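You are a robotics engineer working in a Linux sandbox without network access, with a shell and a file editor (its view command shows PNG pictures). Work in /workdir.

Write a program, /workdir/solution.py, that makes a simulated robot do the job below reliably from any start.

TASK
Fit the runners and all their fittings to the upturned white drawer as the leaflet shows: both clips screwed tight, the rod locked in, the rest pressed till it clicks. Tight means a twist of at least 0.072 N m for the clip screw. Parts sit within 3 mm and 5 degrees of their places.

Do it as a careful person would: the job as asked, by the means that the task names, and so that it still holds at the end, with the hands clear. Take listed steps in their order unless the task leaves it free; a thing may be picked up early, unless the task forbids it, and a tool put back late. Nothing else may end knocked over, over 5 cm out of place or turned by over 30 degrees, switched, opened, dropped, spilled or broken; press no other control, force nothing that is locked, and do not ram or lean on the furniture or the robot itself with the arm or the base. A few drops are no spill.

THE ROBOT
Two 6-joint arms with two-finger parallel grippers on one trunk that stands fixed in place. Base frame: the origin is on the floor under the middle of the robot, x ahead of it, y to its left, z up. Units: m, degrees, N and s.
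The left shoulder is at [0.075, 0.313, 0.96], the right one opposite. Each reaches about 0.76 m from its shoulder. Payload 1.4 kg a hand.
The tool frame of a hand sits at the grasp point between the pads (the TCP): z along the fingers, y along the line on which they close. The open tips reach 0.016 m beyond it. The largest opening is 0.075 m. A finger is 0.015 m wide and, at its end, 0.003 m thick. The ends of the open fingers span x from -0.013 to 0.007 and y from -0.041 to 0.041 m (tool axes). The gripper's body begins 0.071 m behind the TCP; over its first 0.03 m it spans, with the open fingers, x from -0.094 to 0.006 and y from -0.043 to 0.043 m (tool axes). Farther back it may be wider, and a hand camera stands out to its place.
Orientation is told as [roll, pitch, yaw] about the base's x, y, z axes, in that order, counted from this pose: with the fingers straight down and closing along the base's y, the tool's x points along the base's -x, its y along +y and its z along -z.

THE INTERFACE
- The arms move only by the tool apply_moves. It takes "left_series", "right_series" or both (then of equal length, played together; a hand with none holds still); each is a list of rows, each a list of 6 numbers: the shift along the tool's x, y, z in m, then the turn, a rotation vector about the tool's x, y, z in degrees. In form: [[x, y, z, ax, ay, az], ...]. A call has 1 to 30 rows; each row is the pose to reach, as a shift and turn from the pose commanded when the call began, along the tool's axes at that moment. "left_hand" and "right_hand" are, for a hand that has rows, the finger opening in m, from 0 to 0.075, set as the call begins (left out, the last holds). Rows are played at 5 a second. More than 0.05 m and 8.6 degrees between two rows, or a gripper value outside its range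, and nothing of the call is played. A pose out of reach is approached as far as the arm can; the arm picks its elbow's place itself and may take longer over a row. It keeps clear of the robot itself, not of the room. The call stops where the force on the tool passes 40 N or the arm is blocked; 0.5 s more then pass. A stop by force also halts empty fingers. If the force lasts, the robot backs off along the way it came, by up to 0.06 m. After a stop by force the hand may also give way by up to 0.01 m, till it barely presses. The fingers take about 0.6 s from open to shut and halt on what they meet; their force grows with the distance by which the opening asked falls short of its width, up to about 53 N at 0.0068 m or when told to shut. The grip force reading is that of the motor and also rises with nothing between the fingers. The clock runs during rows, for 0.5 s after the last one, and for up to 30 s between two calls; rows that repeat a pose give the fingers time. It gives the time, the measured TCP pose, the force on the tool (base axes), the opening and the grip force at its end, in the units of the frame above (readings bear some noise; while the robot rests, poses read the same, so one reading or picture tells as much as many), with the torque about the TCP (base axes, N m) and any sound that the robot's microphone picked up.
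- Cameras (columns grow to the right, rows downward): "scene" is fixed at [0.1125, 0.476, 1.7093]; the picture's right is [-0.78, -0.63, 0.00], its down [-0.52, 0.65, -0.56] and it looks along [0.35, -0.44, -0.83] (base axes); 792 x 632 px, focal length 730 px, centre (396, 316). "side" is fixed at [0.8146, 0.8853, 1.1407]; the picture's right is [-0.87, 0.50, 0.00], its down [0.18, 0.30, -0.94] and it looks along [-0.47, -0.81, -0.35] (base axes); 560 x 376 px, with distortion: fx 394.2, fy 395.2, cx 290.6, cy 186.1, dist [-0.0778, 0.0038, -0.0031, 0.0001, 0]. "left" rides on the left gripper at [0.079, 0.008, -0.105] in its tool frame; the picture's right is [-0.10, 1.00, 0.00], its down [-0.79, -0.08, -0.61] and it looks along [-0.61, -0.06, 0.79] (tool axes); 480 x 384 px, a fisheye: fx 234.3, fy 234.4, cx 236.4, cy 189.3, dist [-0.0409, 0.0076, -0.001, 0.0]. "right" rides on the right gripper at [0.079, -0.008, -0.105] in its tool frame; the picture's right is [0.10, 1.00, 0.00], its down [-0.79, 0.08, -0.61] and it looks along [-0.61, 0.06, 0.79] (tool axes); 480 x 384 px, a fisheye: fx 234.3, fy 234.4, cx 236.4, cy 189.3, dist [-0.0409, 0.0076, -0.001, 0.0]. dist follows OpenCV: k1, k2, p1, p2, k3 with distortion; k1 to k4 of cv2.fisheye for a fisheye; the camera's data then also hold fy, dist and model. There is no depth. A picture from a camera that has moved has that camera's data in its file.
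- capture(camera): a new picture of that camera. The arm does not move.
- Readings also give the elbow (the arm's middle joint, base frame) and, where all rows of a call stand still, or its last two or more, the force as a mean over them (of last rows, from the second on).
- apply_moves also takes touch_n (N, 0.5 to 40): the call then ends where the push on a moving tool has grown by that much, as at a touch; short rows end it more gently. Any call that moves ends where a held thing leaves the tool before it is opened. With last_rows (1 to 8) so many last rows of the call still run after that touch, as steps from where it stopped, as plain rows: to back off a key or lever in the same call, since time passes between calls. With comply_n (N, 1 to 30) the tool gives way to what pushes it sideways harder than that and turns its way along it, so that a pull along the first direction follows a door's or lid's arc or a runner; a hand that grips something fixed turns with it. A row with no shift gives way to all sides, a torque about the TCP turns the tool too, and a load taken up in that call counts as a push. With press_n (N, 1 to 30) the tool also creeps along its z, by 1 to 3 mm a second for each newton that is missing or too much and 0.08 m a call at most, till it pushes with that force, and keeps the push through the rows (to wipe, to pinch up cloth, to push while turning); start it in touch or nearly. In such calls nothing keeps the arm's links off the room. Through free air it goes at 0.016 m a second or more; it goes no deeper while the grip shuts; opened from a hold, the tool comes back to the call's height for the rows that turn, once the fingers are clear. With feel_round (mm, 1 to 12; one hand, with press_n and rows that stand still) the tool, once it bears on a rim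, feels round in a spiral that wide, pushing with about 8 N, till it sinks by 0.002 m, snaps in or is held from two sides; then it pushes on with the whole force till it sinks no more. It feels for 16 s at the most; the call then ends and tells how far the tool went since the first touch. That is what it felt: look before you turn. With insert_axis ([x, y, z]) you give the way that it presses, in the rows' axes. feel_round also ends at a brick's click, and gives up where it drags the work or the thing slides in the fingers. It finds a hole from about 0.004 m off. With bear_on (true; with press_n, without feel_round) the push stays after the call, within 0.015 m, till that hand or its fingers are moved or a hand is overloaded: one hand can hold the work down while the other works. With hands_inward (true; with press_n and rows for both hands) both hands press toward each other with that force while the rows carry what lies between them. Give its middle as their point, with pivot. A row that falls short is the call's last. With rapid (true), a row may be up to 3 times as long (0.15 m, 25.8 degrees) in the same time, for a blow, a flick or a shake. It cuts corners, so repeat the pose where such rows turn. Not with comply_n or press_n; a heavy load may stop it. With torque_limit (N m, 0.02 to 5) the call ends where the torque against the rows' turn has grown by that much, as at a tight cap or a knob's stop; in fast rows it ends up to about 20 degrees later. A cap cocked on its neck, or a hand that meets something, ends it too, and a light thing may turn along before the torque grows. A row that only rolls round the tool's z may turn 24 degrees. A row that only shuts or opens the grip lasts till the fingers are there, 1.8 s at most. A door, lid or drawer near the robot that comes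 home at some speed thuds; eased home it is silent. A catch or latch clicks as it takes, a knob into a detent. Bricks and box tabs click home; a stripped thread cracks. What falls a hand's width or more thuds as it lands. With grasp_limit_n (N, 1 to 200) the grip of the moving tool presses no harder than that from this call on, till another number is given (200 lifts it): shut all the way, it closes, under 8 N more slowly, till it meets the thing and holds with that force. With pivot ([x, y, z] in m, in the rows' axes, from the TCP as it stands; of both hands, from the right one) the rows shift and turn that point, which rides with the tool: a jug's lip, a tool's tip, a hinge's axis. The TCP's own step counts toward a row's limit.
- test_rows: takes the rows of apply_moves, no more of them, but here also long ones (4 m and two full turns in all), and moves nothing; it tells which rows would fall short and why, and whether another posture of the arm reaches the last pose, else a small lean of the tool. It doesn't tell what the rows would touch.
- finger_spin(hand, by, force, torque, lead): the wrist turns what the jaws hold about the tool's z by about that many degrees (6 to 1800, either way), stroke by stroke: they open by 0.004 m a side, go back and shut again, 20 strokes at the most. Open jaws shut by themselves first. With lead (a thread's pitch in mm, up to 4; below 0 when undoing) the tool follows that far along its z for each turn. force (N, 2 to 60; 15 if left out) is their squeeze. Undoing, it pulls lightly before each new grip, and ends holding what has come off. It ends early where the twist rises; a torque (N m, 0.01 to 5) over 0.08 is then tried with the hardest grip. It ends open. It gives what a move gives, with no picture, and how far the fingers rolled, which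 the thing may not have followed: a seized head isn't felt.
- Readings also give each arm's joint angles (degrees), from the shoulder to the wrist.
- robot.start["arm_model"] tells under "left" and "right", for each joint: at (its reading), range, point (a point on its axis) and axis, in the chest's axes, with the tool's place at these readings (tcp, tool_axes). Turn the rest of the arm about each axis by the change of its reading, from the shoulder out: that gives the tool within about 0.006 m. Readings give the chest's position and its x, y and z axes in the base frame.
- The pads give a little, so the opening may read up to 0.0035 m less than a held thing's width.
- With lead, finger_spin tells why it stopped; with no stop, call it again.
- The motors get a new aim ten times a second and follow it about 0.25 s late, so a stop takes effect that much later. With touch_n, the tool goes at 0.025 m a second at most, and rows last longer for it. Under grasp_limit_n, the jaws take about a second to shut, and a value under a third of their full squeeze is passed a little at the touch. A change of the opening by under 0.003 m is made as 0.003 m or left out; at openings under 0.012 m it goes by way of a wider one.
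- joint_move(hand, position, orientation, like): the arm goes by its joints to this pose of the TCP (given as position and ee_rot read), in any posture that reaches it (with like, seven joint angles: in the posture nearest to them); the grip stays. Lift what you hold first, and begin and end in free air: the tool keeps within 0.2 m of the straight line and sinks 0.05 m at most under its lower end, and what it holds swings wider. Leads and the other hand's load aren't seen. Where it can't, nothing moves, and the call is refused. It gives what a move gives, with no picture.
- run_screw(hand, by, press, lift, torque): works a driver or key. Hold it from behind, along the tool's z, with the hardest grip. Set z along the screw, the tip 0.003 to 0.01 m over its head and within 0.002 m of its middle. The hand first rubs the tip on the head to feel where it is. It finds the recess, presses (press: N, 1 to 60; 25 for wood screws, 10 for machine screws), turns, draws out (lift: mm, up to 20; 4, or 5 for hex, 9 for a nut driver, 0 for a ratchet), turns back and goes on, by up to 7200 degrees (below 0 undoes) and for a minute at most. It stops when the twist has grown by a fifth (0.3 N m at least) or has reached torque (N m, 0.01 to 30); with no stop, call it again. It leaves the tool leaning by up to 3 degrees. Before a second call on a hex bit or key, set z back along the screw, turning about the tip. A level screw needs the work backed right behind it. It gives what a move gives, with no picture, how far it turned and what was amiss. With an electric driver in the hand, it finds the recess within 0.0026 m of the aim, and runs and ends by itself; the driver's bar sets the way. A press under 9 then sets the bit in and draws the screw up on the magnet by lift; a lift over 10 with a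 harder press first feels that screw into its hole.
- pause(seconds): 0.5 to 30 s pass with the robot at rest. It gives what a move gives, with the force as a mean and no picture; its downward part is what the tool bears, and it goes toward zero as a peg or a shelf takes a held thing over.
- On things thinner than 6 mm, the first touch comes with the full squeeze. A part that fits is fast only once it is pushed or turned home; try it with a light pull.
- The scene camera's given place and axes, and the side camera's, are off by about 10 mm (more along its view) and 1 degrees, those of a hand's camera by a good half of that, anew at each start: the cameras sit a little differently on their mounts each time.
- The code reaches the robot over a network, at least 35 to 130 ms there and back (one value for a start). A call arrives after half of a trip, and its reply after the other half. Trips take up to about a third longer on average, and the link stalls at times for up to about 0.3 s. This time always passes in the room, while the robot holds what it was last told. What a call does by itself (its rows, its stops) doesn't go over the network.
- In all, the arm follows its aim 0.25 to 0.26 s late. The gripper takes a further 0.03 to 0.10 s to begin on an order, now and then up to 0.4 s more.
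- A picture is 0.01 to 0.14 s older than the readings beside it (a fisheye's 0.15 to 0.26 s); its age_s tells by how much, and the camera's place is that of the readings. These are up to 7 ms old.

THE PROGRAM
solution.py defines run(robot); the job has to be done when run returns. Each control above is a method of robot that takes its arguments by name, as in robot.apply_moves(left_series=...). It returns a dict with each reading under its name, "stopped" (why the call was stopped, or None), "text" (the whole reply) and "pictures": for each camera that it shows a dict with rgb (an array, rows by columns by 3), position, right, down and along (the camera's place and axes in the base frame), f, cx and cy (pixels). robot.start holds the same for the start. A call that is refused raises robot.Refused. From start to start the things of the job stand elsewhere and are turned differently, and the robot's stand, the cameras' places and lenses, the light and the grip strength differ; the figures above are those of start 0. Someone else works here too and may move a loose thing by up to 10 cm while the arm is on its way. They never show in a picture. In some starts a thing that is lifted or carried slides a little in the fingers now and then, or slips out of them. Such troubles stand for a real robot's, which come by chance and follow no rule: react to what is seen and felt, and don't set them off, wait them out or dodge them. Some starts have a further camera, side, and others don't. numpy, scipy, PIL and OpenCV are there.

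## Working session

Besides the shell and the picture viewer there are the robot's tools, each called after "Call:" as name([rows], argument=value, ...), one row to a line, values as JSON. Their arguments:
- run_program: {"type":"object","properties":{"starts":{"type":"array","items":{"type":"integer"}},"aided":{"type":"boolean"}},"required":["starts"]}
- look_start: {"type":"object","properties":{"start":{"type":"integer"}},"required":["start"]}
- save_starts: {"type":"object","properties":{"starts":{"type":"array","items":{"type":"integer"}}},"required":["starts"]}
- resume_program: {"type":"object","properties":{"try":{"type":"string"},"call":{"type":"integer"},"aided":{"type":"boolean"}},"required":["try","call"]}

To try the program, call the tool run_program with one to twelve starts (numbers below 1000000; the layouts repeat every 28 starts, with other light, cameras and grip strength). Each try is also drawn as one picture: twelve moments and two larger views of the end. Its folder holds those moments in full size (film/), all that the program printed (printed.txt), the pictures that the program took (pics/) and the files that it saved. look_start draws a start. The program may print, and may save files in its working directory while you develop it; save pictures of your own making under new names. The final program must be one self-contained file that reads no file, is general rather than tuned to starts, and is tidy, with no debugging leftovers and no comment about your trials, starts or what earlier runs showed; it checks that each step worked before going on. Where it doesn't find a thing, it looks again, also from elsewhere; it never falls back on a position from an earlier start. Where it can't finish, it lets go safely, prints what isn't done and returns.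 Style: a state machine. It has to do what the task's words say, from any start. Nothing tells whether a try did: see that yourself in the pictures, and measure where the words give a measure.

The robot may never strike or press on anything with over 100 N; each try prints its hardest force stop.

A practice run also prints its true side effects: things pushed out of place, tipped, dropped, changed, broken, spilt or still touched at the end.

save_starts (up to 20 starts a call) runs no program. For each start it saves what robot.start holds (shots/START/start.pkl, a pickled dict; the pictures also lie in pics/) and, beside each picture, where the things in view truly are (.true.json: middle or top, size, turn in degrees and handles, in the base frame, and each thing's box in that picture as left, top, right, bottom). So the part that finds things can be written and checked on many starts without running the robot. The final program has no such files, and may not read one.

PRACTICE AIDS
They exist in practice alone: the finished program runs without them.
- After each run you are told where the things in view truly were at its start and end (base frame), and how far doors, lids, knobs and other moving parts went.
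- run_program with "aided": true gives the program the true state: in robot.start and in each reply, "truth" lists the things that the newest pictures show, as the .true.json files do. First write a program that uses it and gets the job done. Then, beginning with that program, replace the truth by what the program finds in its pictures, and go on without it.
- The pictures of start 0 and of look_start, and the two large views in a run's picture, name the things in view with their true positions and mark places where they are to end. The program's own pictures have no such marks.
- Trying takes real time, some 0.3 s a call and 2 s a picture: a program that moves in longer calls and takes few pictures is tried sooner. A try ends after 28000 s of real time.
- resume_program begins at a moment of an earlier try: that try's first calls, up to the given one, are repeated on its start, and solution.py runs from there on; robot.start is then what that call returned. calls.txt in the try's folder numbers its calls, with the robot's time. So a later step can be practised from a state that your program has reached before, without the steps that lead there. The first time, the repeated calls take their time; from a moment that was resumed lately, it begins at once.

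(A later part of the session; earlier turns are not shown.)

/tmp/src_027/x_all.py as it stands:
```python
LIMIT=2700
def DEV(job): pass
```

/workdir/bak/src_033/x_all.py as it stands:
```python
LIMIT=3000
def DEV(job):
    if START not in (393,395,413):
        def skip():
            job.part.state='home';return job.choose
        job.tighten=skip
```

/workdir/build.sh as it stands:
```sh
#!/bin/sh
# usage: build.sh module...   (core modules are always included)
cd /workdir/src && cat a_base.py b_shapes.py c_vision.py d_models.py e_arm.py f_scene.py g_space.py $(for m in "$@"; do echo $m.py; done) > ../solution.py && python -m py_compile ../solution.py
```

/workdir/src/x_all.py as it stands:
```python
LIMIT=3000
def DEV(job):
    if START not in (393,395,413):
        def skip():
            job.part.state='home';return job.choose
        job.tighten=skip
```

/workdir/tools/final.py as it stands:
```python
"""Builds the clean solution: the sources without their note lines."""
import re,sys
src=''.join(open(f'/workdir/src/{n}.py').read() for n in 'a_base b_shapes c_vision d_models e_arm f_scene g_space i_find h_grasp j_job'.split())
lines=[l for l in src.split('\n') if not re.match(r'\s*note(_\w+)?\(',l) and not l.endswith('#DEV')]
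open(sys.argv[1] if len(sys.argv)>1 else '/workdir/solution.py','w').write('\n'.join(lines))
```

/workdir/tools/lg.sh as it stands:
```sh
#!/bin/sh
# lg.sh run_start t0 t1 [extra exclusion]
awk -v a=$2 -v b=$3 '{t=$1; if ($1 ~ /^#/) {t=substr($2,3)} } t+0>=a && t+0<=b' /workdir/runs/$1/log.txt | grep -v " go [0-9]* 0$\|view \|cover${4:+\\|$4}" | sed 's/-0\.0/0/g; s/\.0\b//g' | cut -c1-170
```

```bash
cd /workdir; grep -A22 "== rod" fake/f_start2/log.txt | grep -v "view\|cover" | cut -c1-150 | head -24; grep -A22 "== left bearing" fake/f_start10/log.txt | grep -v "view\|cover" | cut -c1-150 | head -16;  grep -B1 -A8 "leave.*" fake/f_start10/log.txt | grep -v "view\|cover" | awk '$1>1466 && $1<1560' | cut -c1-150 | head; sed -n '/def apply_moves/,/heard=heard/p' tools/fake.py
```

```text
 2655 == rod slot 0 #1040 [0.0 395.0 36.0] tilt 0
 2655 take L 0.1/1.1 w8 o22 lean30c cz0.0 tip [-2.8 -0.0 4.5] c [0.0 1.0 0.0] 
 2655 go 5 0
 2661 hover 0.87 1 [-0.1 0.0 0.1 0.0 0.0 0.0] tilt 0/0 ERR[-0.1 0.0 0.1]
 2667 reach 0 [0.1 -0.1 -0.2] [0.1 -0.1 -0.2] [0.2 1.2 1.7 0.1 -0.1 0.6]
 2669 shut 0.00727 0.00827 0
 2669 held 0.83 0.83 64 [-0.1 0.1 0.0 0.0 -0.1 0.0] tilt 180/180 ERR[0.0 0.0 0.1]
 2673 leave (-1 lean33c cz0.3 [99.0 0.0 119.0] tilt 165)
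 2673 go 3 0
 2678 held 0.84 0.84 64 [-0.1 -0.0 -0.1 -0.0 -0.1 -0.0] tilt 164/164 ERR[-0.1 0.0 0.4]
 2686 dab [0.0 0.0 0.0] [-10.3 7.0 18.9 2.0 3.4 0.4] TRUE([88.8 7.1 137.5] 0 168)
 2697 anchor [0.0 -2.9 -1.6 -4.4 0.8 0.7] 2.903
 2697 held 0.85 0.85 64 [-0.0 -0.1 -0.0 0.0 -0.0 0.0] tilt 168/168 ERR[-0.1 -0.1 0.2]
 2706 dab [0.0 3.5 0.0] [-11.9 11.7 19.5 2.3 3.6 0.4] TRUE([87.2 11.8 138.2] 0 168)
 2718 anchor [0.3 -2.2 -1.2 -0.5 0.5 0.3] 0.7994
 2718 held 0.84 0.84 64 [0.0 0.0 -0.0 0.0 0.0 -0.0] tilt 168/168 ERR[-0.1 -0.1 0.3]
 2726 dab [-0.0 -3.5 -0.0] [-12.1 5.0 19.5 2.4 3.6 0.4] TRUE([87.0 5.0 138.2] 0 168)
 2918 == left bearing slot 0 #1167 [40.0 330.0 25.8] tilt 0
 2918 take L -0.1/0.5 w22 o36 lean30c cz0.0 tip [2.8 0.0 7.9] c [0.0 1.0 0.0] 
 2918 go 1 0
 2923 go 1 0
 2926 hover 0.86 1 [-0.0 0.0 0.0 -0.1 -0.0 0.1] tilt 0/0 ERR[-0.0 0.0 0.0]
 2932 reach 0 [0.3 -0.2 0.5] [0.3 -0.2 0.5] [0.2 0.9 1.8 0.1 -0.2 0.7]
 2933 shut 0.0206 0.0216 0
 2933 held 0.86 0.86 106 [0.1 -0.0 -0.1 0.0 0.0 0.0] tilt 0/0 ERR[-0.1 -0.0 0.1]
 2938 leave (-1 lean30c cz0.0 [99.0 114.0 107.0] tilt 0)
 2938 go 3 0
 2940 held 0.83 0.83 108 [-0.0 -0.0 -0.0 0.0 -0.1 0.0] tilt 0/0 ERR[-0.1 -0.0 0.0]
 2948 dab [0.0 0.0 0.0] [-7.1 2.6 6.2 0.8 2.1 -0.1] TRUE([92.3 116.6 120.9] 0 2)
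 2959 anchor [0.0 0.3 0.0 0.0 0.1 -0.0] 0.002082
 2959 held 0.82 0.82 108 [-0.1 -0.0 -0.0 0.0 -0.2 0.0] tilt 2/2 ERR[-0.1 0.0 0.2]
 2967 dab [0.0 0.0 0.0] [-6.6 2.5 6.3 0.8 2.0 -0.1] TRUE([92.8 116.4 121.0] 0 2)
 2978 anchor [0.0 -0.1 0.3 0.1 0.2 0.1] 0.005462
 1486 held 0.34 0.47 59 [0.5 -0.1 -2.0 0.1 -7.1 0.0] tilt 84/73 ERR[2.1 2.2 1.1]
 1490 leave (-2 lean0f cz0.0 [-88.3 300.8 46.0] tilt 122)
 1490 go 5 0
 1497 held 0.47 0.47 56 [-0.1 -0.1 -0.1 0.0 -0.2 0.0] tilt 122/118 ERR[2.3 -1.6 1.3]
 1508 laid [-91.1 300.6 46.4] TRUE([-93.3 302.5 42.5] 0 90)
 1508 go 1 0
 1510 go 1 0
    def apply_moves(s,**k):
        heard=stop=None
        for h in SIGN:
            rows=k.get(h+'_series')
            if not rows: continue
            assert len(rows)<=30;lim=3 if k.get('rapid') else 1;prev=np.eye(4)
            for r in rows:
                S=pose(exp3(np.radians(r[3:])),r[:3]);a,b=gap(prev,S);prev=S
                if a>0.05*lim or b>8.6*lim: raise s.Refused('row')
            o=k.get(h+'_hand');T=s.tool(h)
            if o is not None and s.held[h] and o>s.w[h]:
                p,H=s.held[h];s.held[h]=None;N=p.nearest(p.seat,p.T)
                if p.apart(p.T,N)<0.007: p.T,p.state=raised(N,p.kind.stands*(s.spin[h]<2200)),'home'
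                else:
                    down=min((d for d0,m in p.rests if m>8 for d in p.twins@d0),key=lambda d:between(p.T[:3,:3]@d,-EZ));R=facing(p.T[:3,:3]@down)@p.T[:3,:3];c=apply(p.T,p.balance);p.state='lost'
                    z=Space(s.scene).height(c);p.T,p.state=pose(R,(c-R@p.balance)*vec(1,1,0)+EZ*(z-(R[2]@p.hull.T).min())),'loose'
            if o is not None and not s.held[h]:
                if o<0.002 and abs(abs(T[1,3])-0.395)<0.012 and s.w[h]>0.028 and T[2,3]>0.02: o=0.02 if h=='left' else 0.046
                if o<0.002:
                    for p in s.scene.parts:
                        H=inv(T)@p.T;P=apply(H,np.vstack([p.shape.points,p.shape.V]));near=(P[:,2]<TIP)&(P[:,0]<0.0065)&(P[:,0]>-0.004+P[:,2]-TIP)&(np.abs(P[:,1])<s.w[h]/2+0.002)
                        c=apply(H,p.balance)
                        if p.state!='home' and (near.sum()>1 or norm(c-GRIP_POINT)<0.02 or p.kind.name in('runner','clip') and norm(c-GRIP_POINT)<0.04):
                            if p.grips is None: p.grips=Grips.of(p)
                            g=p.grips;best=max(((np.sum(g.R*(tw.T@inv(H)[:3,:3]),(1,2))-200*np.linalg.norm(g.p-tw.T@inv(H)[:3,3],axis=1),tw) for tw in p.twins),key=lambda x:x[0].max());i=best[0].argmax()
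                            H=Job.squared(H@pose(best[1]),inv(pose(g.R[i],g.p[i])));s.held[h]=(p,H);p.state='held';o=g.width[i]-0.001;break
                s.w[h]=o
            before=s.tool(h);c0=s.cmd[h];qc=getattr(s,'free',{}).get(h,s.q[h]).copy()
            for r in rows:
                c=solve(h,c0@pose(exp3(np.radians(r[3:])),r[:3]))+USUAL_BIAS;pl=play_at(c)
                qc=np.where(np.abs(c-qc)>pl,c-np.sign(c-qc)*pl*s.rng.uniform(0.85,1,6),qc)
            s.free={**getattr(s,'free',{}),h:qc};s.cmd[h]=s.cmd[h]@prev;s.q[h]=qc;s.t+=0.2*len(rows)+0.6;s.f=0
            if qc[2]<FORE_BEND+0.2: print('OUT OF REACH at',s.t)
            if s.held[h]:
                p,H=s.held[h];p.state='held';sp=Space(s.scene)
                T=s.tool(h)@H;N=p.nearest(p.seat,T);seat=False;home=None
                for hm in sorted((p.seat,p.slot),key=lambda m:norm((m-p.T)[:3,3]))[:1]:
                    N=p.nearest(hm,T);d=apply(T,p.pegs)-apply(N,p.pegs)
                    if norm(d[:2])<(0.1 if getattr(p,'inside',0) else 0.0035) and gap(N,T)[1]<25 and d[2]<p.kind.depth: home=hm;break
                p.inside=home is not None
                if p.inside:
                    seat=home is p.seat;goal=apply(N,p.pegs)+EZ*p.kind.stands*(seat and s.spin[h]==0);F=np.zeros(3);k3=3 if apply(T,p.pegs)[2]<goal[2] else 2
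                    for i in range(4):
                        T=s.tool(h)@H;J=jacobian(h,s.q[h]);J=(J[:3]+np.cross(J[3:].T,apply(T,p.pegs)-s.tool(h)[:3,3]).T)[:k3]
                        F[:k3]+=np.linalg.solve(J/SPRING@J.T,(goal-apply(T,p.pegs))[:k3]);s.q[h]=qc+J.T@F[:k3]/SPRING
                    s.f=F[2]
                else:
                    for i in range(4):
                        P=apply(s.tool(h)@H,p.hull);pen=(sp.height(P)-P[:,2]).max()
                        if pen>0: s.q[h]=solve(h,shifted(forward(h,s.q[h]),pen*EZ))
                p.T=s.tool(h)@H
                if seat and s.f>12 and p.kind.name not in('clip','screw') and not getattr(p,'snapped',0): heard='snap';p.snapped=1
                if p.kind.name=='screw' and k.get('torque_limit'):
                    s.spin[h]+=1200
                    if s.spin[h]>2200: stop='torque'
                elif p.kind.name=='screw' and s.spin[h]>2200: s.q[h]=s.q[h]-np.eye(6)[5]*0.017
        r=s.reply(heard=heard,truth=s.truth());r['stopped']=stop
```

```bash
cd /workdir; printf 'LIMIT=4200\ndef DEV(job): pass\n' > src/x_all.py; sh build.sh i_find h_grasp j_job x_dev x_run x_all; cp -r src bak/src_034
```

```text
(no output)
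```

Call:
run_program(starts=[426,428,430,431,432,437,438,443,444,446], aided=true)

```text
start 426: the program ran to its end; ended at 2230 s after 1018 calls; force stops 0; side effects: none; picture: runs/034_start426/film.png
truly, at the start (base frame, m): left locking clip middle [0.388, 0.27, 0.741], turned -90.0 degrees; right locking clip middle [0.388, -0.3, 0.741], turned -90.0 degrees; pinion rod middle [0.503, 0.381, 0.756], turned 0.0 degrees; clip screw middle [0.368, 0.33, 0.739], turned -90.0 degrees; release lever middle [0.472, 0.27, 0.743], turned -90.0 degrees; height wheel middle [0.423, 0.33, 0.739], turned -90.0 degrees; left runner middle [0.503, 0.197, 0.754], turned -90.0 degrees; end buffer middle [0.367, 0.427, 0.728], turned 109.0 degrees; soft close damper middle [0.568, 0.26, 0.743], turned -90.0 degrees; white rod bearing middle [0.313, 0.394, 0.731], turned 178.0 degrees; rod lock middle [0.608, 0.315, 0.74], turned -90.0 degrees; release lever middle [0.472, -0.3, 0.743], turned -90.0 degrees; height wheel middle [0.691, -0.189, 0.728], turned -16.0 degrees; right runner middle [0.503, -0.227, 0.754], turned -90.0 degrees; end buffer middle [0.71, -0.323, 0.728], turned -78.0 degrees; soft close damper middle [0.568, -0.29, 0.743], turned -90.0 degrees
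truly, at the end (base frame, m): left locking clip middle [0.419, 0.05, 0.808], turned -89.0 degrees; right locking clip middle [0.421, -0.094, 0.808], turned -89.0 degrees; pinion rod middle [0.607, -0.019, 0.839], turned 91.0 degrees; release lever middle [0.432, 0.036, 0.823], turned -89.0 degrees; height wheel middle [0.431, 0.062, 0.819], turned -89.0 degrees; left runner middle [0.512, 0.093, 0.821], turned -89.0 degrees; end buffer middle [0.412, 0.092, 0.831], turned 154.0 degrees; soft close damper middle [0.507, 0.093, 0.832], turned -88.0 degrees; white rod bearing middle [0.606, 0.094, 0.835], turned 91.0 degrees; rod lock middle [0.606, 0.094, 0.851], turned -89.0 degrees; release lever middle [0.434, -0.08, 0.823], turned -89.0 degrees; height wheel middle [0.433, -0.106, 0.819], turned 87.0 degrees; right runner middle [0.515, -0.134, 0.821], turned -89.0 degrees; end buffer middle [0.415, -0.136, 0.831], turned 116.0 degrees; soft close damper middle [0.511, -0.135, 0.832], turned -89.0 degrees; black rod bearing middle [0.609, -0.133, 0.835], turned -89.0 degrees
left: [] troubles 0 sim 2230 calls 1018 real 4162 cpu 87 rss

start 428: the program ran to its end; ended at 4240 s after 2101 calls; force stops 1, the hardest at 40 N; side effects: none; picture: runs/034_start428/film.png
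truly, at the start (base frame, m): left locking clip middle [0.438, 0.27, 0.741], turned -90.0 degrees; right locking clip middle [0.438, -0.3, 0.741], turned -90.0 degrees; pinion rod middle [0.553, 0.381, 0.756], turned 0.0 degrees; clip screw middle [0.418, 0.33, 0.739], turned -90.0 degrees; release lever middle [0.522, 0.27, 0.743], turned -90.0 degrees; height wheel middle [0.503, 0.427, 0.728], turned -4.0 degrees; left runner middle [0.553, 0.197, 0.754], turned -90.0 degrees; end buffer middle [0.579, 0.429, 0.728], turned 56.0 degrees; soft close damper middle [0.619, 0.26, 0.743], turned -90.0 degrees; white rod bearing middle [0.593, 0.315, 0.746], turned -90.0 degrees; rod lock middle [0.745, 0.244, 0.728], turned -13.0 degrees; release lever middle [0.522, -0.3, 0.743], turned -90.0 degrees; height wheel middle [0.368, -0.377, 0.728], turned -16.0 degrees; right runner middle [0.553, -0.227, 0.754], turned -90.0 degrees; end buffer middle [0.424, -0.458, 0.728], turned -38.0 degrees; soft close damper middle [0.618, -0.29, 0.743], turned -90.0 degrees
truly, at the end (base frame, m): left locking clip middle [0.465, 0.058, 0.808], turned -90.0 degrees; right locking clip middle [0.465, -0.087, 0.808], turned -90.0 degrees; pinion rod middle [0.553, 0.381, 0.756], turned 0.0 degrees; release lever middle [0.478, 0.044, 0.823], turned -90.0 degrees; height wheel middle [0.477, 0.07, 0.819], turned -72.0 degrees; left runner middle [0.558, 0.099, 0.821], turned -90.0 degrees; end buffer middle [0.458, 0.099, 0.831], turned -135.0 degrees; soft close damper middle [0.553, 0.099, 0.832], turned -90.0 degrees; white rod bearing middle [0.652, 0.1, 0.836], turned -90.0 degrees; rod lock middle [0.746, 0.247, 0.727], turned -13.0 degrees; release lever middle [0.478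, -0.073, 0.823], turned -90.0 degrees; height wheel middle [0.477, -0.099, 0.819], turned -96.0 degrees; right runner middle [0.558, -0.128, 0.821], turned -90.0 degrees; end buffer middle [0.458, -0.129, 0.831], turned 153.0 degrees; soft close damper middle [0.553, -0.128, 0.832], turned -89.0 degrees; black rod bearing middle [0.463, -0.314, 0.753], turned 180.0 degrees
left: ['right bearing', 'left bearing', 'rod', 'left lock'] troubles 1 sim 4240 calls 2101 real 6010 cpu 108 rs

start 430: the program ran to its end; ended at 1687 s after 770 calls; force stops 0; side effects: none; picture: runs/034_start430/film.png
truly, at the start (base frame, m): left locking clip middle [0.338, 0.22, 0.741], turned -90.0 degrees; right locking clip middle [0.338, -0.35, 0.741], turned -90.0 degrees; pinion rod middle [0.453, 0.33, 0.756], turned 0.0 degrees; clip screw middle [0.318, 0.28, 0.739], turned -90.0 degrees; release lever middle [0.422, 0.22, 0.743], turned -90.0 degrees; height wheel middle [0.373, 0.28, 0.739], turned -90.0 degrees; left runner middle [0.453, 0.147, 0.754], turned -90.0 degrees; end buffer middle [0.428, 0.28, 0.741], turned -90.0 degrees; soft close damper middle [0.519, 0.21, 0.743], turned -90.0 degrees; white rod bearing middle [0.493, 0.265, 0.746], turned -90.0 degrees; rod lock middle [0.496, 0.379, 0.727], turned -1.0 degrees; clip screw middle [0.318, -0.41, 0.739], turned -90.0 degrees; release lever middle [0.422, -0.35, 0.743], turned -90.0 degrees; height wheel middle [0.265, -0.209, 0.731], turned -72.0 degrees; right runner middle [0.453, -0.277, 0.754], turned -90.0 degrees; end buffer middle [0.388, -0.51, 0.728], turned 17.0 degrees
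truly, at the end (base frame, m): left locking clip middle [0.365, 0.007, 0.808], turned -90.0 degrees; right locking clip middle [0.364, -0.136, 0.808], turned -90.0 degrees; pinion rod middle [0.551, -0.064, 0.839], turned -90.0 degrees; clip screw middle [0.353, 0.008, 0.81], turned -119.0 degrees; release lever middle [0.378, -0.007, 0.823], turned -89.0 degrees; height wheel middle [0.377, 0.019, 0.819], turned -30.0 degrees; left runner middle [0.458, 0.049, 0.821], turned -90.0 degrees; end buffer middle [0.358, 0.049, 0.831], turned -44.0 degrees; soft close damper middle [0.453, 0.049, 0.832], turned -90.0 degrees; white rod bearing middle [0.552, 0.049, 0.835], turned -90.0 degrees; rod lock middle [0.552, 0.049, 0.851], turned -91.0 degrees; clip screw middle [0.352, -0.136, 0.81], turned -92.0 degrees; release lever middle [0.377, -0.122, 0.823], turned -90.0 degrees; height wheel middle [0.376, -0.148, 0.819], turned 4.0 degrees; right runner middle [0.457, -0.178, 0.821], turned -90.0 degrees; end buffer middle [0.357, -0.178, 0.831], turned -131.0 degrees
left: [] troubles 0 sim 1687 calls 770 real 3264 cpu 56 rss

start 431: the program ran to its end; ended at 2697 s after 1226 calls; force stops 1, the hardest at 42 N; side effects: none; picture: runs/034_start431/film.png
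truly, at the start (base frame, m): left locking clip middle [0.338, 0.37, 0.741], turned -90.0 degrees; right locking clip middle [0.338, -0.2, 0.741], turned -90.0 degrees; pinion rod middle [0.453, 0.48, 0.756], turned 0.0 degrees; clip screw middle [0.318, 0.43, 0.739], turned -90.0 degrees; release lever middle [0.422, 0.37, 0.743], turned -90.0 degrees; height wheel middle [0.657, 0.443, 0.728], turned 173.0 degrees; left runner middle [0.453, 0.297, 0.754], turned -90.0 degrees; end buffer middle [0.263, 0.286, 0.728], turned -131.0 degrees; soft close damper middle [0.519, 0.36, 0.743], turned -90.0 degrees; white rod bearing middle [0.347, 0.527, 0.736], turned 91.0 degrees; rod lock middle [0.636, 0.296, 0.732], turned -90.0 degrees; clip screw middle [0.318, -0.26, 0.739], turned -90.0 degrees; release lever middle [0.422, -0.2, 0.743], turned -90.0 degrees; height wheel middle [0.373, -0.26, 0.739], turned -90.0 degrees; right runner middle [0.453, -0.127, 0.754], turned -90.0 degrees; end buffer middle [0.645, -0.292, 0.731], turned -29.0 degrees
truly, at the end (base frame, m): left locking clip middle [0.364, 0.163, 0.808], turned -90.0 degrees; right locking clip middle [0.363, 0.02, 0.808], turned -90.0 degrees; pinion rod middle [0.551, 0.09, 0.839], turned -90.0 degrees; clip screw middle [0.352, 0.163, 0.81], turned -100.0 degrees; release lever middle [0.377, 0.149, 0.823], turned -90.0 degrees; height wheel middle [0.376, 0.175, 0.819], turned -96.0 degrees; left runner middle [0.457, 0.205, 0.821], turned -90.0 degrees; end buffer middle [0.357, 0.205, 0.831], turned 117.0 degrees; soft close damper middle [0.453, 0.205, 0.832], turned -90.0 degrees; white rod bearing middle [0.551, 0.205, 0.835], turned 89.0 degrees; rod lock middle [0.551, 0.205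, 0.851], turned -90.0 degrees; clip screw middle [0.352, 0.019, 0.81], turned 158.0 degrees; release lever middle [0.376, 0.034, 0.823], turned -91.0 degrees; height wheel middle [0.375, 0.008, 0.819], turned 44.0 degrees; right runner middle [0.457, -0.023, 0.821], turned -90.0 degrees; end buffer middle [0.357, -0.023, 0.831], turned 62.0 degrees
left: [] troubles 5 sim 2697 calls 1226 real 4426 cpu 129 rs

start 432: the program ran to its end; ended at 2858 s after 1378 calls; force stops 0; side effects: none; picture: runs/034_start432/film.png
truly, at the start (base frame, m): left locking clip middle [0.388, 0.17, 0.741], turned -90.0 degrees; right locking clip middle [0.388, -0.4, 0.741], turned -90.0 degrees; pinion rod middle [0.503, 0.28, 0.756], turned 0.0 degrees; clip screw middle [0.368, 0.23, 0.739], turned -90.0 degrees; release lever middle [0.472, 0.17, 0.743], turned -90.0 degrees; height wheel middle [0.32, 0.131, 0.729], turned -64.0 degrees; left runner middle [0.503, 0.097, 0.754], turned -90.0 degrees; end buffer middle [0.319, 0.32, 0.728], turned 140.0 degrees; soft close damper middle [0.569, 0.16, 0.743], turned -90.0 degrees; white rod bearing middle [0.543, 0.215, 0.746], turned -90.0 degrees; rod lock middle [0.692, 0.161, 0.731], turned 113.0 degrees; clip screw middle [0.368, -0.46, 0.739], turned -90.0 degrees; release lever middle [0.472, -0.4, 0.743], turned -90.0 degrees; height wheel middle [0.358, -0.558, 0.728], turned 152.0 degrees; right runner middle [0.503, -0.327, 0.754], turned -90.0 degrees; end buffer middle [0.316, -0.477, 0.728], turned 34.0 degrees
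truly, at the end (base frame, m): left locking clip middle [0.415, -0.043, 0.808], turned -91.0 degrees; right locking clip middle [0.414, -0.187, 0.808], turned -90.0 degrees; pinion rod middle [0.503, 0.28, 0.756], turned 0.0 degrees; clip screw middle [0.402, -0.043, 0.81], turned -43.0 degrees; release lever middle [0.427, -0.058, 0.823], turned -90.0 degrees; height wheel middle [0.427, -0.032, 0.819], turned -12.0 degrees; left runner middle [0.507, -0.001, 0.821], turned -90.0 degrees; end buffer middle [0.407, -0.001, 0.831], turned -159.0 degrees; soft close damper middle [0.503, -0.001, 0.832], turned -90.0 degrees; white rod bearing middle [0.601, -0.001, 0.836], turned -89.0 degrees; rod lock middle [0.693, 0.161, 0.727], turned 98.0 degrees; clip screw middle [0.402, -0.187, 0.81], turned -74.0 degrees; release lever middle [0.427, -0.173, 0.823], turned -90.0 degrees; height wheel middle [0.426, -0.199, 0.819], turned -62.0 degrees; right runner middle [0.507, -0.229, 0.821], turned -90.0 degrees; end buffer middle [0.407, -0.229, 0.831], turned -111.0 degrees
left: ['left bearing'] troubles 0 sim 2858 calls 1378 real 4661 cpu 107 rs

start 437: the program ran to its end; ended at 2031 s after 882 calls; force stops 0; side effects: none; picture: runs/034_start437/film.png
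truly, at the start (base frame, m): left locking clip middle [0.338, 0.17, 0.741], turned -90.0 degrees; right locking clip middle [0.338, -0.4, 0.741], turned -90.0 degrees; pinion rod middle [0.453, 0.28, 0.756], turned 0.0 degrees; clip screw middle [0.318, 0.23, 0.739], turned -90.0 degrees; release lever middle [0.422, 0.17, 0.743], turned -90.0 degrees; height wheel middle [0.373, 0.23, 0.739], turned -90.0 degrees; left runner middle [0.453, 0.097, 0.754], turned -90.0 degrees; end buffer middle [0.288, 0.331, 0.73], turned 96.0 degrees; soft close damper middle [0.519, 0.16, 0.743], turned -90.0 degrees; white rod bearing middle [0.493, 0.215, 0.746], turned -90.0 degrees; rod lock middle [0.558, 0.215, 0.74], turned -90.0 degrees; release lever middle [0.642, -0.396, 0.729], turned 1.0 degrees; height wheel middle [0.652, -0.296, 0.731], turned -82.0 degrees; right runner middle [0.453, -0.327, 0.754], turned -90.0 degrees; end buffer middle [0.266, -0.475, 0.728], turned -31.0 degrees; soft close damper middle [0.518, -0.39, 0.743], turned -90.0 degrees
truly, at the end (base frame, m): left locking clip middle [0.364, -0.044, 0.808], turned -90.0 degrees; right locking clip middle [0.364, -0.187, 0.808], turned -90.0 degrees; pinion rod middle [0.551, -0.115, 0.839], turned -90.0 degrees; clip screw middle [0.352, -0.044, 0.81], turned 178.0 degrees; release lever middle [0.377, -0.058, 0.823], turned -90.0 degrees; height wheel middle [0.376, -0.032, 0.819], turned -75.0 degrees; left runner middle [0.457, -0.002, 0.821], turned -90.0 degrees; end buffer middle [0.357, -0.002, 0.831], turned 82.0 degrees; soft close damper middle [0.453, -0.002, 0.832], turned -90.0 degrees; white rod bearing middle [0.551, -0.002, 0.835], turned -90.0 degrees; rod lock middle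 [0.551, -0.002, 0.851], turned -90.0 degrees; clip screw middle [0.352, -0.188, 0.81], turned -22.0 degrees; release lever middle [0.377, -0.173, 0.823], turned -90.0 degrees; height wheel middle [0.376, -0.199, 0.819], turned 160.0 degrees; right runner middle [0.457, -0.23, 0.821], turned -90.0 degrees; end buffer middle [0.357, -0.23, 0.831], turned -127.0 degrees
left: [] troubles 0 sim 2031 calls 882 real 3878 cpu 85 rss

start 438: the program ran to its end; ended at 2617 s after 1235 calls; force stops 1, the hardest at 40 N; side effects: none; picture: runs/034_start438/film.png
truly, at the start (base frame, m): left locking clip middle [0.388, 0.32, 0.741], turned -90.0 degrees; right locking clip middle [0.388, -0.25, 0.741], turned -90.0 degrees; pinion rod middle [0.503, 0.43, 0.756], turned 0.0 degrees; clip screw middle [0.368, 0.38, 0.739], turned -90.0 degrees; release lever middle [0.472, 0.32, 0.743], turned -90.0 degrees; height wheel middle [0.345, 0.507, 0.728], turned 127.0 degrees; left runner middle [0.503, 0.247, 0.754], turned -90.0 degrees; end buffer middle [0.692, 0.424, 0.728], turned 139.0 degrees; soft close damper middle [0.694, 0.341, 0.728], turned 148.0 degrees; white rod bearing middle [0.543, 0.365, 0.746], turned -90.0 degrees; rod lock middle [0.608, 0.365, 0.74], turned -90.0 degrees; clip screw middle [0.368, -0.31, 0.739], turned -90.0 degrees; release lever middle [0.699, -0.332, 0.727], turned 149.0 degrees; height wheel middle [0.513, -0.404, 0.729], turned 91.0 degrees; right runner middle [0.503, -0.177, 0.754], turned -90.0 degrees; end buffer middle [0.478, -0.31, 0.741], turned -90.0 degrees
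truly, at the end (base frame, m): left locking clip middle [0.415, 0.126, 0.808], turned -91.0 degrees; right locking clip middle [0.414, -0.018, 0.808], turned -91.0 degrees; pinion rod middle [0.601, 0.053, 0.839], turned -91.0 degrees; clip screw middle [0.403, 0.126, 0.81], turned -162.0 degrees; release lever middle [0.428, 0.111, 0.823], turned -89.0 degrees; height wheel middle [0.428, 0.137, 0.819], turned 94.0 degrees; left runner middle [0.508, 0.167, 0.821], turned -90.0 degrees; end buffer middle [0.408, 0.167, 0.831], turned 39.0 degrees; soft close damper middle [0.504, 0.167, 0.832], turned -90.0 degrees; white rod bearing middle [0.602, 0.166, 0.835], turned -90.0 degrees; rod lock middle [0.602, 0.166, 0.851], turned -90.0 degrees; clip screw middle [0.402, -0.018, 0.81], turned -57.0 degrees; release lever middle [0.427, -0.004, 0.823], turned -90.0 degrees; height wheel middle [0.426, -0.03, 0.819], turned -109.0 degrees; right runner middle [0.506, -0.061, 0.821], turned -91.0 degrees; end buffer middle [0.406, -0.06, 0.831], turned -78.0 degrees
left: [] troubles 2 sim 2617 calls 1235 real 4491 cpu 124 rs

start 443: the program ran to its end; ended at 2444 s after 1088 calls; force stops 0; side effects: none; picture: runs/034_start443/film.png
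truly, at the start (base frame, m): left locking clip middle [0.388, 0.32, 0.741], turned -90.0 degrees; right locking clip middle [0.388, -0.25, 0.741], turned -90.0 degrees; pinion rod middle [0.503, 0.43, 0.756], turned 0.0 degrees; clip screw middle [0.368, 0.38, 0.739], turned -90.0 degrees; release lever middle [0.695, 0.362, 0.727], turned 163.0 degrees; height wheel middle [0.423, 0.38, 0.739], turned -90.0 degrees; left runner middle [0.503, 0.247, 0.754], turned -90.0 degrees; end buffer middle [0.473, 0.479, 0.728], turned -158.0 degrees; soft close damper middle [0.569, 0.31, 0.743], turned -90.0 degrees; white rod bearing middle [0.543, 0.365, 0.746], turned -90.0 degrees; rod lock middle [0.608, 0.365, 0.74], turned -90.0 degrees; clip screw middle [0.368, -0.31, 0.739], turned -90.0 degrees; release lever middle [0.472, -0.25, 0.743], turned -90.0 degrees; height wheel middle [0.688, -0.208, 0.728], turned -129.0 degrees; right runner middle [0.503, -0.177, 0.754], turned -90.0 degrees; end buffer middle [0.315, -0.08, 0.728], turned 130.0 degrees
truly, at the end (base frame, m): left locking clip middle [0.409, 0.112, 0.808], turned -90.0 degrees; right locking clip middle [0.41, -0.031, 0.808], turned -89.0 degrees; pinion rod middle [0.596, 0.044, 0.839], turned -89.0 degrees; clip screw middle [0.397, 0.113, 0.81], turned -55.0 degrees; release lever middle [0.422, 0.099, 0.823], turned -90.0 degrees; height wheel middle [0.421, 0.125, 0.819], turned -164.0 degrees; left runner middle [0.502, 0.156, 0.821], turned -89.0 degrees; end buffer middle [0.402, 0.155, 0.831], turned 47.0 degrees; soft close damper middle [0.497, 0.156, 0.832], turned -90.0 degrees; white rod bearing middle [0.596, 0.156, 0.835], turned -89.0 degrees; rod lock middle [0.596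, 0.156, 0.851], turned -89.0 degrees; release lever middle [0.423, -0.017, 0.823], turned -89.0 degrees; height wheel middle [0.422, -0.043, 0.819], turned 141.0 degrees; right runner middle [0.504, -0.072, 0.821], turned -89.0 degrees; end buffer middle [0.404, -0.073, 0.831], turned -29.0 degrees; soft close damper middle [0.499, -0.072, 0.832], turned -89.0 degrees
left: [] troubles 0 sim 2444 calls 1088 real 4610 cpu 100 rs

start 444: the program ran to its end; ended at 2080 s after 912 calls; force stops 0; side effects: none; picture: runs/034_start444/film.png
truly, at the start (base frame, m): left locking clip middle [0.388, 0.32, 0.741], turned -90.0 degrees; right locking clip middle [0.388, -0.25, 0.741], turned -90.0 degrees; pinion rod middle [0.503, 0.43, 0.756], turned 0.0 degrees; clip screw middle [0.368, 0.38, 0.739], turned -90.0 degrees; release lever middle [0.472, 0.32, 0.743], turned -90.0 degrees; height wheel middle [0.423, 0.38, 0.739], turned -90.0 degrees; left runner middle [0.503, 0.247, 0.754], turned -90.0 degrees; end buffer middle [0.428, 0.493, 0.728], turned -152.0 degrees; soft close damper middle [0.569, 0.31, 0.743], turned -90.0 degrees; white rod bearing middle [0.564, 0.49, 0.731], turned -66.0 degrees; rod lock middle [0.608, 0.365, 0.74], turned -90.0 degrees; release lever middle [0.312, -0.317, 0.727], turned -16.0 degrees; height wheel middle [0.423, -0.31, 0.739], turned -90.0 degrees; right runner middle [0.503, -0.177, 0.754], turned -90.0 degrees; end buffer middle [0.316, -0.351, 0.731], turned 142.0 degrees; soft close damper middle [0.696, -0.208, 0.728], turned -156.0 degrees
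truly, at the end (base frame, m): left locking clip middle [0.415, 0.106, 0.808], turned -90.0 degrees; right locking clip middle [0.414, -0.037, 0.808], turned -90.0 degrees; pinion rod middle [0.601, 0.036, 0.839], turned -90.0 degrees; release lever middle [0.428, 0.092, 0.823], turned -90.0 degrees; height wheel middle [0.427, 0.118, 0.819], turned -15.0 degrees; left runner middle [0.507, 0.149, 0.821], turned -90.0 degrees; end buffer middle [0.407, 0.148, 0.831], turned 165.0 degrees; soft close damper middle [0.503, 0.149, 0.832], turned -90.0 degrees; white rod bearing middle [0.601, 0.149, 0.835], turned 90.0 degrees; rod lock middle [0.601, 0.149, 0.851], turned -90.0 degrees; release lever middle [0.427, -0.023, 0.823], turned -89.0 degrees; height wheel middle [0.426, -0.049, 0.819], turned -30.0 degrees; right runner middle [0.507, -0.079, 0.821], turned -90.0 degrees; end buffer middle [0.407, -0.079, 0.831], turned -73.0 degrees; soft close damper middle [0.503, -0.079, 0.832], turned -90.0 degrees; black rod bearing middle [0.601, -0.079, 0.835], turned -88.0 degrees
left: [] troubles 0 sim 2080 calls 912 real 3981 cpu 77 rss

start 446: the program ran to its end; ended at 2217 s after 1002 calls; force stops 0; side effects: none; picture: runs/034_start446/film.png
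truly, at the start (base frame, m): left locking clip middle [0.388, 0.32, 0.741], turned -90.0 degrees; right locking clip middle [0.388, -0.25, 0.741], turned -90.0 degrees; pinion rod middle [0.503, 0.43, 0.756], turned 0.0 degrees; release lever middle [0.472, 0.32, 0.743], turned -90.0 degrees; height wheel middle [0.414, 0.473, 0.729], turned -46.0 degrees; left runner middle [0.503, 0.247, 0.754], turned -90.0 degrees; end buffer middle [0.696, 0.347, 0.728], turned 55.0 degrees; soft close damper middle [0.569, 0.31, 0.743], turned -90.0 degrees; white rod bearing middle [0.548, 0.484, 0.731], turned 174.0 degrees; rod lock middle [0.608, 0.365, 0.74], turned -90.0 degrees; release lever middle [0.472, -0.25, 0.743], turned -90.0 degrees; height wheel middle [0.32, -0.336, 0.729], turned 98.0 degrees; right runner middle [0.503, -0.177, 0.754], turned -90.0 degrees; end buffer middle [0.709, -0.244, 0.728], turned 69.0 degrees; soft close damper middle [0.568, -0.24, 0.743], turned -90.0 degrees; black rod bearing middle [0.543, -0.295, 0.746], turned -90.0 degrees
truly, at the end (base frame, m): left locking clip middle [0.415, 0.107, 0.808], turned -91.0 degrees; right locking clip middle [0.414, -0.037, 0.808], turned -90.0 degrees; pinion rod middle [0.601, 0.036, 0.839], turned -90.0 degrees; release lever middle [0.428, 0.093, 0.823], turned -90.0 degrees; height wheel middle [0.427, 0.119, 0.819], turned 139.0 degrees; left runner middle [0.508, 0.149, 0.821], turned -90.0 degrees; end buffer middle [0.408, 0.148, 0.831], turned 135.0 degrees; soft close damper middle [0.503, 0.149, 0.832], turned -90.0 degrees; white rod bearing middle [0.602, 0.149, 0.835], turned -90.0 degrees; rod lock middle [0.602, 0.149, 0.851], turned -90.0 degrees; release lever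 middle [0.427, -0.023, 0.823], turned -91.0 degrees; height wheel middle [0.426, -0.049, 0.819], turned 16.0 degrees; right runner middle [0.507, -0.079, 0.821], turned -90.0 degrees; end buffer middle [0.407, -0.079, 0.831], turned 35.0 degrees; soft close damper middle [0.503, -0.079, 0.832], turned -90.0 degrees; black rod bearing middle [0.601, -0.079, 0.835], turned -90.0 degrees
left: [] troubles 2 sim 2217 calls 1002 real 4258 cpu 76 rss
```

```bash
cd /workdir; python tools/brief.py runs/034_start428 runs/034_start432 | cut -c1-330
```

```text
# runs/034_start428
  110 +39  left clip:  Stg.pc
  149 +41  right clip:  Stg.pc
  190 +285 right screw:  Stg.c =s19xT
  475 +395 left screw:  Stg...c =s17xTs6T
  870 +37  left lever:  Stg.Pc
  907 +0   left wheel:  Lt
  907 +53  left buffer:  Ltg_
  960 +93  left wheel:  Ltg_ Ltg..Pc
 1053 +40  right lever:  Stg.Pc
 1093 +65  right wheel:  Lt! Ltg.Pc
 1158 +44  right runner:  Stg..pPc
 1202 +80  left runner:  St Stg..pPc
 1282 +34  left damper:  Stg.Pc
 1316 +96  left buffer:  Ltg_ Ltg.p4c
 1412 +41  right damper:  Stg.Pc
 1453 +85  right buffer:  Ltg_ Ltg.Pc
 1538 +1482right bearing:  Stg...pc =tgpu.pc =tgpu.pc =tgpu.pc =tgpu.pc =tgpu.pc =tgpu.pc =tgpu.pc =tgpu.pc =t =tgpu.pc =tgpu.pc =tgpu.4pc =tgpu.5pc =tgpu.pc =tgpu.pc =tgpu.pc =tgpu..pc =tgpu..pc =tgpu..pc =tgpu.pc =tgpu.pc =tgpu...pc =tgpu.pc =tgpu_#
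 3020 +1220left bearing:  Stg.7pc =t =tgpu..pc =tgpu.pc =tgpu..pc =tgpu.pc =tgpu.pc =t =tgpu.pc =tgpu.4pc =t =tgpu.pc =tgpu.7pc =tgpu.5pc =tgpu..pc =tgpu.5pc =tgpu.pc
# runs/034_start432
  123 +45  left clip:  Stg..pc
  168 +43  right clip:  Stg.pc
  211 +276 right screw:  Stg.c =s19xT
  487 +393 left screw:  Stg.5c =sxs22T
  880 +34  left lever:  Stg.Pc
  914 +101 left wheel:  Ltg_ Ltg.6Pc
 1015 +37  right lever:  Stg.Pc
 1052 +43  right wheel:  Ltg.Pc
 1095 +45  right runner:  Stg..pPc
 1140 +44  left runner:  Stg.pPc
 1184 +34  left damper:  Stg.Pc
 1218 +96  left buffer:  Ltg_ Ltg...pPc
 1314 +48  right damper:  Stg..Pc
 1362 +85  right buffer:  LRg_ Ltg...Pc
 1447 +38  right bearing:  Stg.pPc
 1485 +1014left bearing:  Stg..pc =tgpu...pc =tgp...pc =tgpu.pc =tgpu.pc =tgpu..pc =tgpu.pc =tgpu.5pc =tgpu.pc =tgpu.5pc =tgpu..pc =tgpu.6pc =tgpu.pc =tgpu..pc =t =t ? LR
 2499 +25  left lock:  LR ?
 2524 +0   left bearing:  LR
 2524 +0   left lock:  LR
 2524 +276 left bearing:  LRk ? ?#
 2800 +58  right lock:  Stg..Pc
```

```bash
cd /workdir; sh tools/lg.sh 034_start428 1538 1650 | cut -c1-150;  sh tools/lg.sh 034_start432 1447 1580 | cut -c1-150
```

```text
 1538 anchor [0.6 1.7 0.7 6.5 -1.6 -4.2] 3.045
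 1538 check 0.97 [0.1 0.1 0.7 0.1 -0.3 0] (snap) TRUE([-96 -113 111] 153 0)
 1538 == right bearing slot 0 #707 [40 -330 25.8] tilt 0
 1538 take R 0.3/1.7 w22 o36 lean40c cz0 tip [7.5 0 8.5] c [0 1 0] 
 1542 hover 0.92 0.91 [0.1 -0.1 0 -0.2 0.4 -0.1] tilt 0
 1550 reach 2 [-4 -1.1 -4.3] [0.3 -0.6 -0.6] [-0.4 2.3 1.1 0.5 -0.1 0]
 1552 shut 0.0212 0.0216 57.5
 1552 held 0.88 0.88 42 [-0.1 -0.1 -0.1 -0.1 0.3 -0.1] tilt 1
 1554 leave (-1 lean40c cz0 [99 -114 107] tilt 0)
 1558 held 0.93 0.93 46 [-0.1 0 -0.1 0 0.4 0.1] tilt 1
 1564 dab [0 0 0] [-0.1 -1 7 -0.3 0.2 -0.1] 
 1570 dab [0 0.6 0] [2.2 -0.4 6.9 -0.2 -0.4 -0.1] 
 1570 held 0.82 0.82 47 [-0.1 0 0.1 0 -0.9 -0.1] tilt 1
 1577 dab [-0.7 0.8 0] [0.4 0.1 1.9 -0.3 -0.1 0.1] 
   #726 t=1581 apply_moves {'stopped': 'stopped in row 14 (right hand): the arm was blocked; the commanded pose is now the measured one', 'stopped in 
 1581 push 17 [-0.4 0.8 0.9 -0.2 -0.1 0.2] [1.4 0.2 1.8] () 
 1581 held 0.85 0.85 42 [0.2 0 0 0.1 0.4 0.1] tilt 0
 1593 anchor [0.2 2.7 0.6 6.5 -0.5 -1.5] 3.318
 1593 check 0.92 [0.3 0.7 1.6 -0.6 0.7 -0.4] () 
 1593 == right bearing set 1 #734 [99 -114 115.8] tilt 0
 1593 take R 0.7/1.9 w22 o36 lean40c cz0 tip [-1 0 11.7] c [0 1 0] 
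 1594 hover 0.88 0.55 [0.2 -0.2 0.2 -0.1 0.4 0] tilt 0
 1602 reach 2 [-1.6 -0.9 -3.6] [0.4 0.9 -0.3] [-0.4 3 0.5 1 -0.3 -0.2]
 1604 shut 0.021 0.0216 58.5
 1604 held 0.86 0.86 42 [-0.3 -0.1 0.1 0.1 0.2 -0.2] tilt 1
   #742 t=1608 apply_moves {'stopped': 'stopped in row 14 (right hand): the arm was blocked; the commanded pose is now the measured one', 'stopped in 
 1608 push 17 [-0.1 0.3 0.2 -0.2 0 -0.1] [-0.2 0.1 1.6] () 
 1608 held 0.87 0.87 42 [0 0 -0.1 0.1 0.3 -0.2] tilt 0
 1610 fast False [11.5 4.4 26.3] ()
 1622 anchor [0.5 3.2 3.6 6.6 0.1 -1.6] 5.824
 1622 leave (-1 lean41c cz0 [99 -114 107] tilt 0)
 1623 held 0.9 0.9 46 [-0.2 0 -0.2 0 0.2 0] tilt 0
 1631 dab [0 0 0] [-0.2 -0.3 1.9 -0.5 -0.3 -0.2] 
   #755 t=1635 apply_moves {'stopped': 'stopped in row 14 (right hand): the arm was blocked; the commanded pose is now the measured one', 'stopped in 
 1635 push 17 [-0.3 -0.2 1.2 -0.2 -0.5 -0.2] [-0.5 -0.5 2] () 
 1635 held 0.88 0.88 40 [0 0.1 0.1 0 -0.6 0.1] tilt 1
 1648 anchor [0.6 5.6 -3.2 9.4 -1 -1.9] 5.293
 1648 check 0.93 [0.4 0 1.2 0.3 0.3 0.2] () 
 1648 == right bearing set 2 #763 [99 -114 115.8] tilt 0
 1648 take R 0.7/1.9 w22 o36 lean40c cz0 tip [-1 0 11.7] c [0 1 0] 
 1649 hover 0.89 0.55 [0.2 -0.2 0.2 -0.1 0.6 0.2] tilt 1
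 1447 check 0.85 [0.3 -0.1 0.5 0 -0.2 0] (snap) TRUE([-96 -114 111] -111 0)
 1447 == right bearing slot 0 #661 [40 -330 25.8] tilt 0
 1447 take R -0.1/0.5 w22 o36 lean30c cz0 tip [2.8 0 7.9] c [0 1 0] 
 1450 hover 0.88 0.89 [0.2 0 0.1 -0.2 0.3 -0.1] tilt 0
 1457 reach 1 [-0.4 0.9 -3] [-0.8 0.1 0.1] [0.6 2.7 0.1 1.5 -0.5 0.6]
 1458 shut 0.0214 0.0216 51.6
 1458 held 0.89 0.89 42 [-0.6 0.1 0 -0.1 -0.1 0.2] tilt 0
 1461 leave (-1 lean30c cz0 [99 -114 107] tilt 0)
 1464 held 0.3 0.94 47 [2.3 -0.1 3.1 0 1.5 -0.2] tilt 1
 1473 dab [0 0 0] [-0.4 1.9 0.8 0.1 0.1 0] 
 1476 push 17 [-4 1.1 -2.7 0.2 0.5 0.1] [-4.6 -0.3 14.3] () 
   #675 t=1478 apply_moves {'heard': 'snap'}
 1478 push 22 [-6.1 0.4 -6 0.2 1.1 0.1] [2.2 0.7 19.1] (snap) 
 1485 check 0.82 [0.2 0.1 -0.1 -0.5 1.2 0] (snap) 
 1485 == left bearing slot 0 #679 [40 330 25.8] tilt 0
 1485 take L 0.6/2.2 w22 o36 lean40c cz0 tip [-1 0 11.7] c [0 1 0] 
 1492 hover 0.51 0.98 [-0.1 0 0 0 0.1 0] tilt 0/0 ERR[0 0 -0.2]
 1500 reach 2 [-0.8 0.6 -1.5] [1.3 -0.2 0.9] [1.2 0 2.5 1.3 1.4 0.9]
 1502 shut 0.0212 0.0216 51
 1502 held 0.56 0.56 108 [-0.5 0.1 0.1 0 -0.2 0.1] tilt 1/0 ERR[0.4 0.3 0]
 1504 leave (-1 lean40c cz0 [99 114 107] tilt 0)
 1507 held 0.47 0.47 110 [0.1 -0.2 0 -0.1 0.3 -0.1] tilt 1/0 ERR[1.3 -1.4 1.3]
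 1514 dab [0 0 0] [0.2 1.7 6.5 -0.1 0.1 -0.1] TRUE([98 115 121] -90 0)
 1521 dab [-0.1 -0.6 0] [0.6 0.1 2.2 -0.3 0.2 -0.2] TRUE([98 114 116] -90 0)
   #696 t=1525 apply_moves {'stopped': 'stopped in row 14 (left hand): the arm was blocked; the commanded pose is now the measured one', 'stopped in r
 1525 push 17 [-0.8 -1.5 1.4 -0.5 0.1 -0.2] [1.4 -0.7 2.5] () TRUE([98 114 116] -90 0)
 1525 held 0.47 0.47 105 [-0.1 0.1 0 0 0 0.1] tilt 0/0 ERR[0.8 0 0.4]
 1537 anchor [-0.2 -0.4 13.1 -2.4 1.9 0.6] 8.658
 1545 anchor [-0.8 9 -22.7 12.9 0.5 0.8] 4.255
 1545 check 0.41 [0.3 0 1.4 0.1 0.5 0.2] () TRUE([99 114 116] -90 0)
 1545 == left bearing set 1 #708 [99 114 115.8] tilt 0
 1545 take L 1/2.7 w22 o36 lean40c cz0 tip [-5.3 0 15] c [0 1 0] 
 1546 hover 0.4 0.55 [0.1 0.5 0.4 -0.3 0.3 -0.3] tilt 0/0 ERR[0.2 0.5 0.2]
 1552 reach 1 [-1.2 3.1 -5.4] [-0.1 1.3 -0.5] [1.2 0 2.5 1.3 1.4 0.9]
 1554 shut 0.0209 0.0216 51
 1554 held 0.39 0.39 87 [-0.8 -0.1 0.2 0.1 -0.8 -0.1] tilt 1/2 ERR[0.8 1.2 -0.4]
   #715 t=1558 apply_moves {'stopped': 'stopped in row 14 (left hand): the arm was blocked; the commanded pose is now the measured one', 'stopped in r
 1558 push 17 [-0.7 0.7 -0.4 0.2 0 -0.1] [1.2 -1.5 2.2] () TRUE([99 114 116] -92 1)
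 1558 held 0.41 0.41 90 [-0.3 0 -0.1 0 -0.5 0] tilt 1/1 ERR[0.7 0.7 0.3]
 1560 fast False [12.4 -4.4 24] ()
 1571 anchor [-0.9 4.1 -5.9 5.7 2.1 0.7] 1.15
 1571 leave (-1 lean39c cz0 [99 114 107] tilt 0)
 1572 held 0.44 0.44 103 [0.4 0 0 0 0.9 0] tilt 2/1 ERR[1.1 0.7 -1.3]
```

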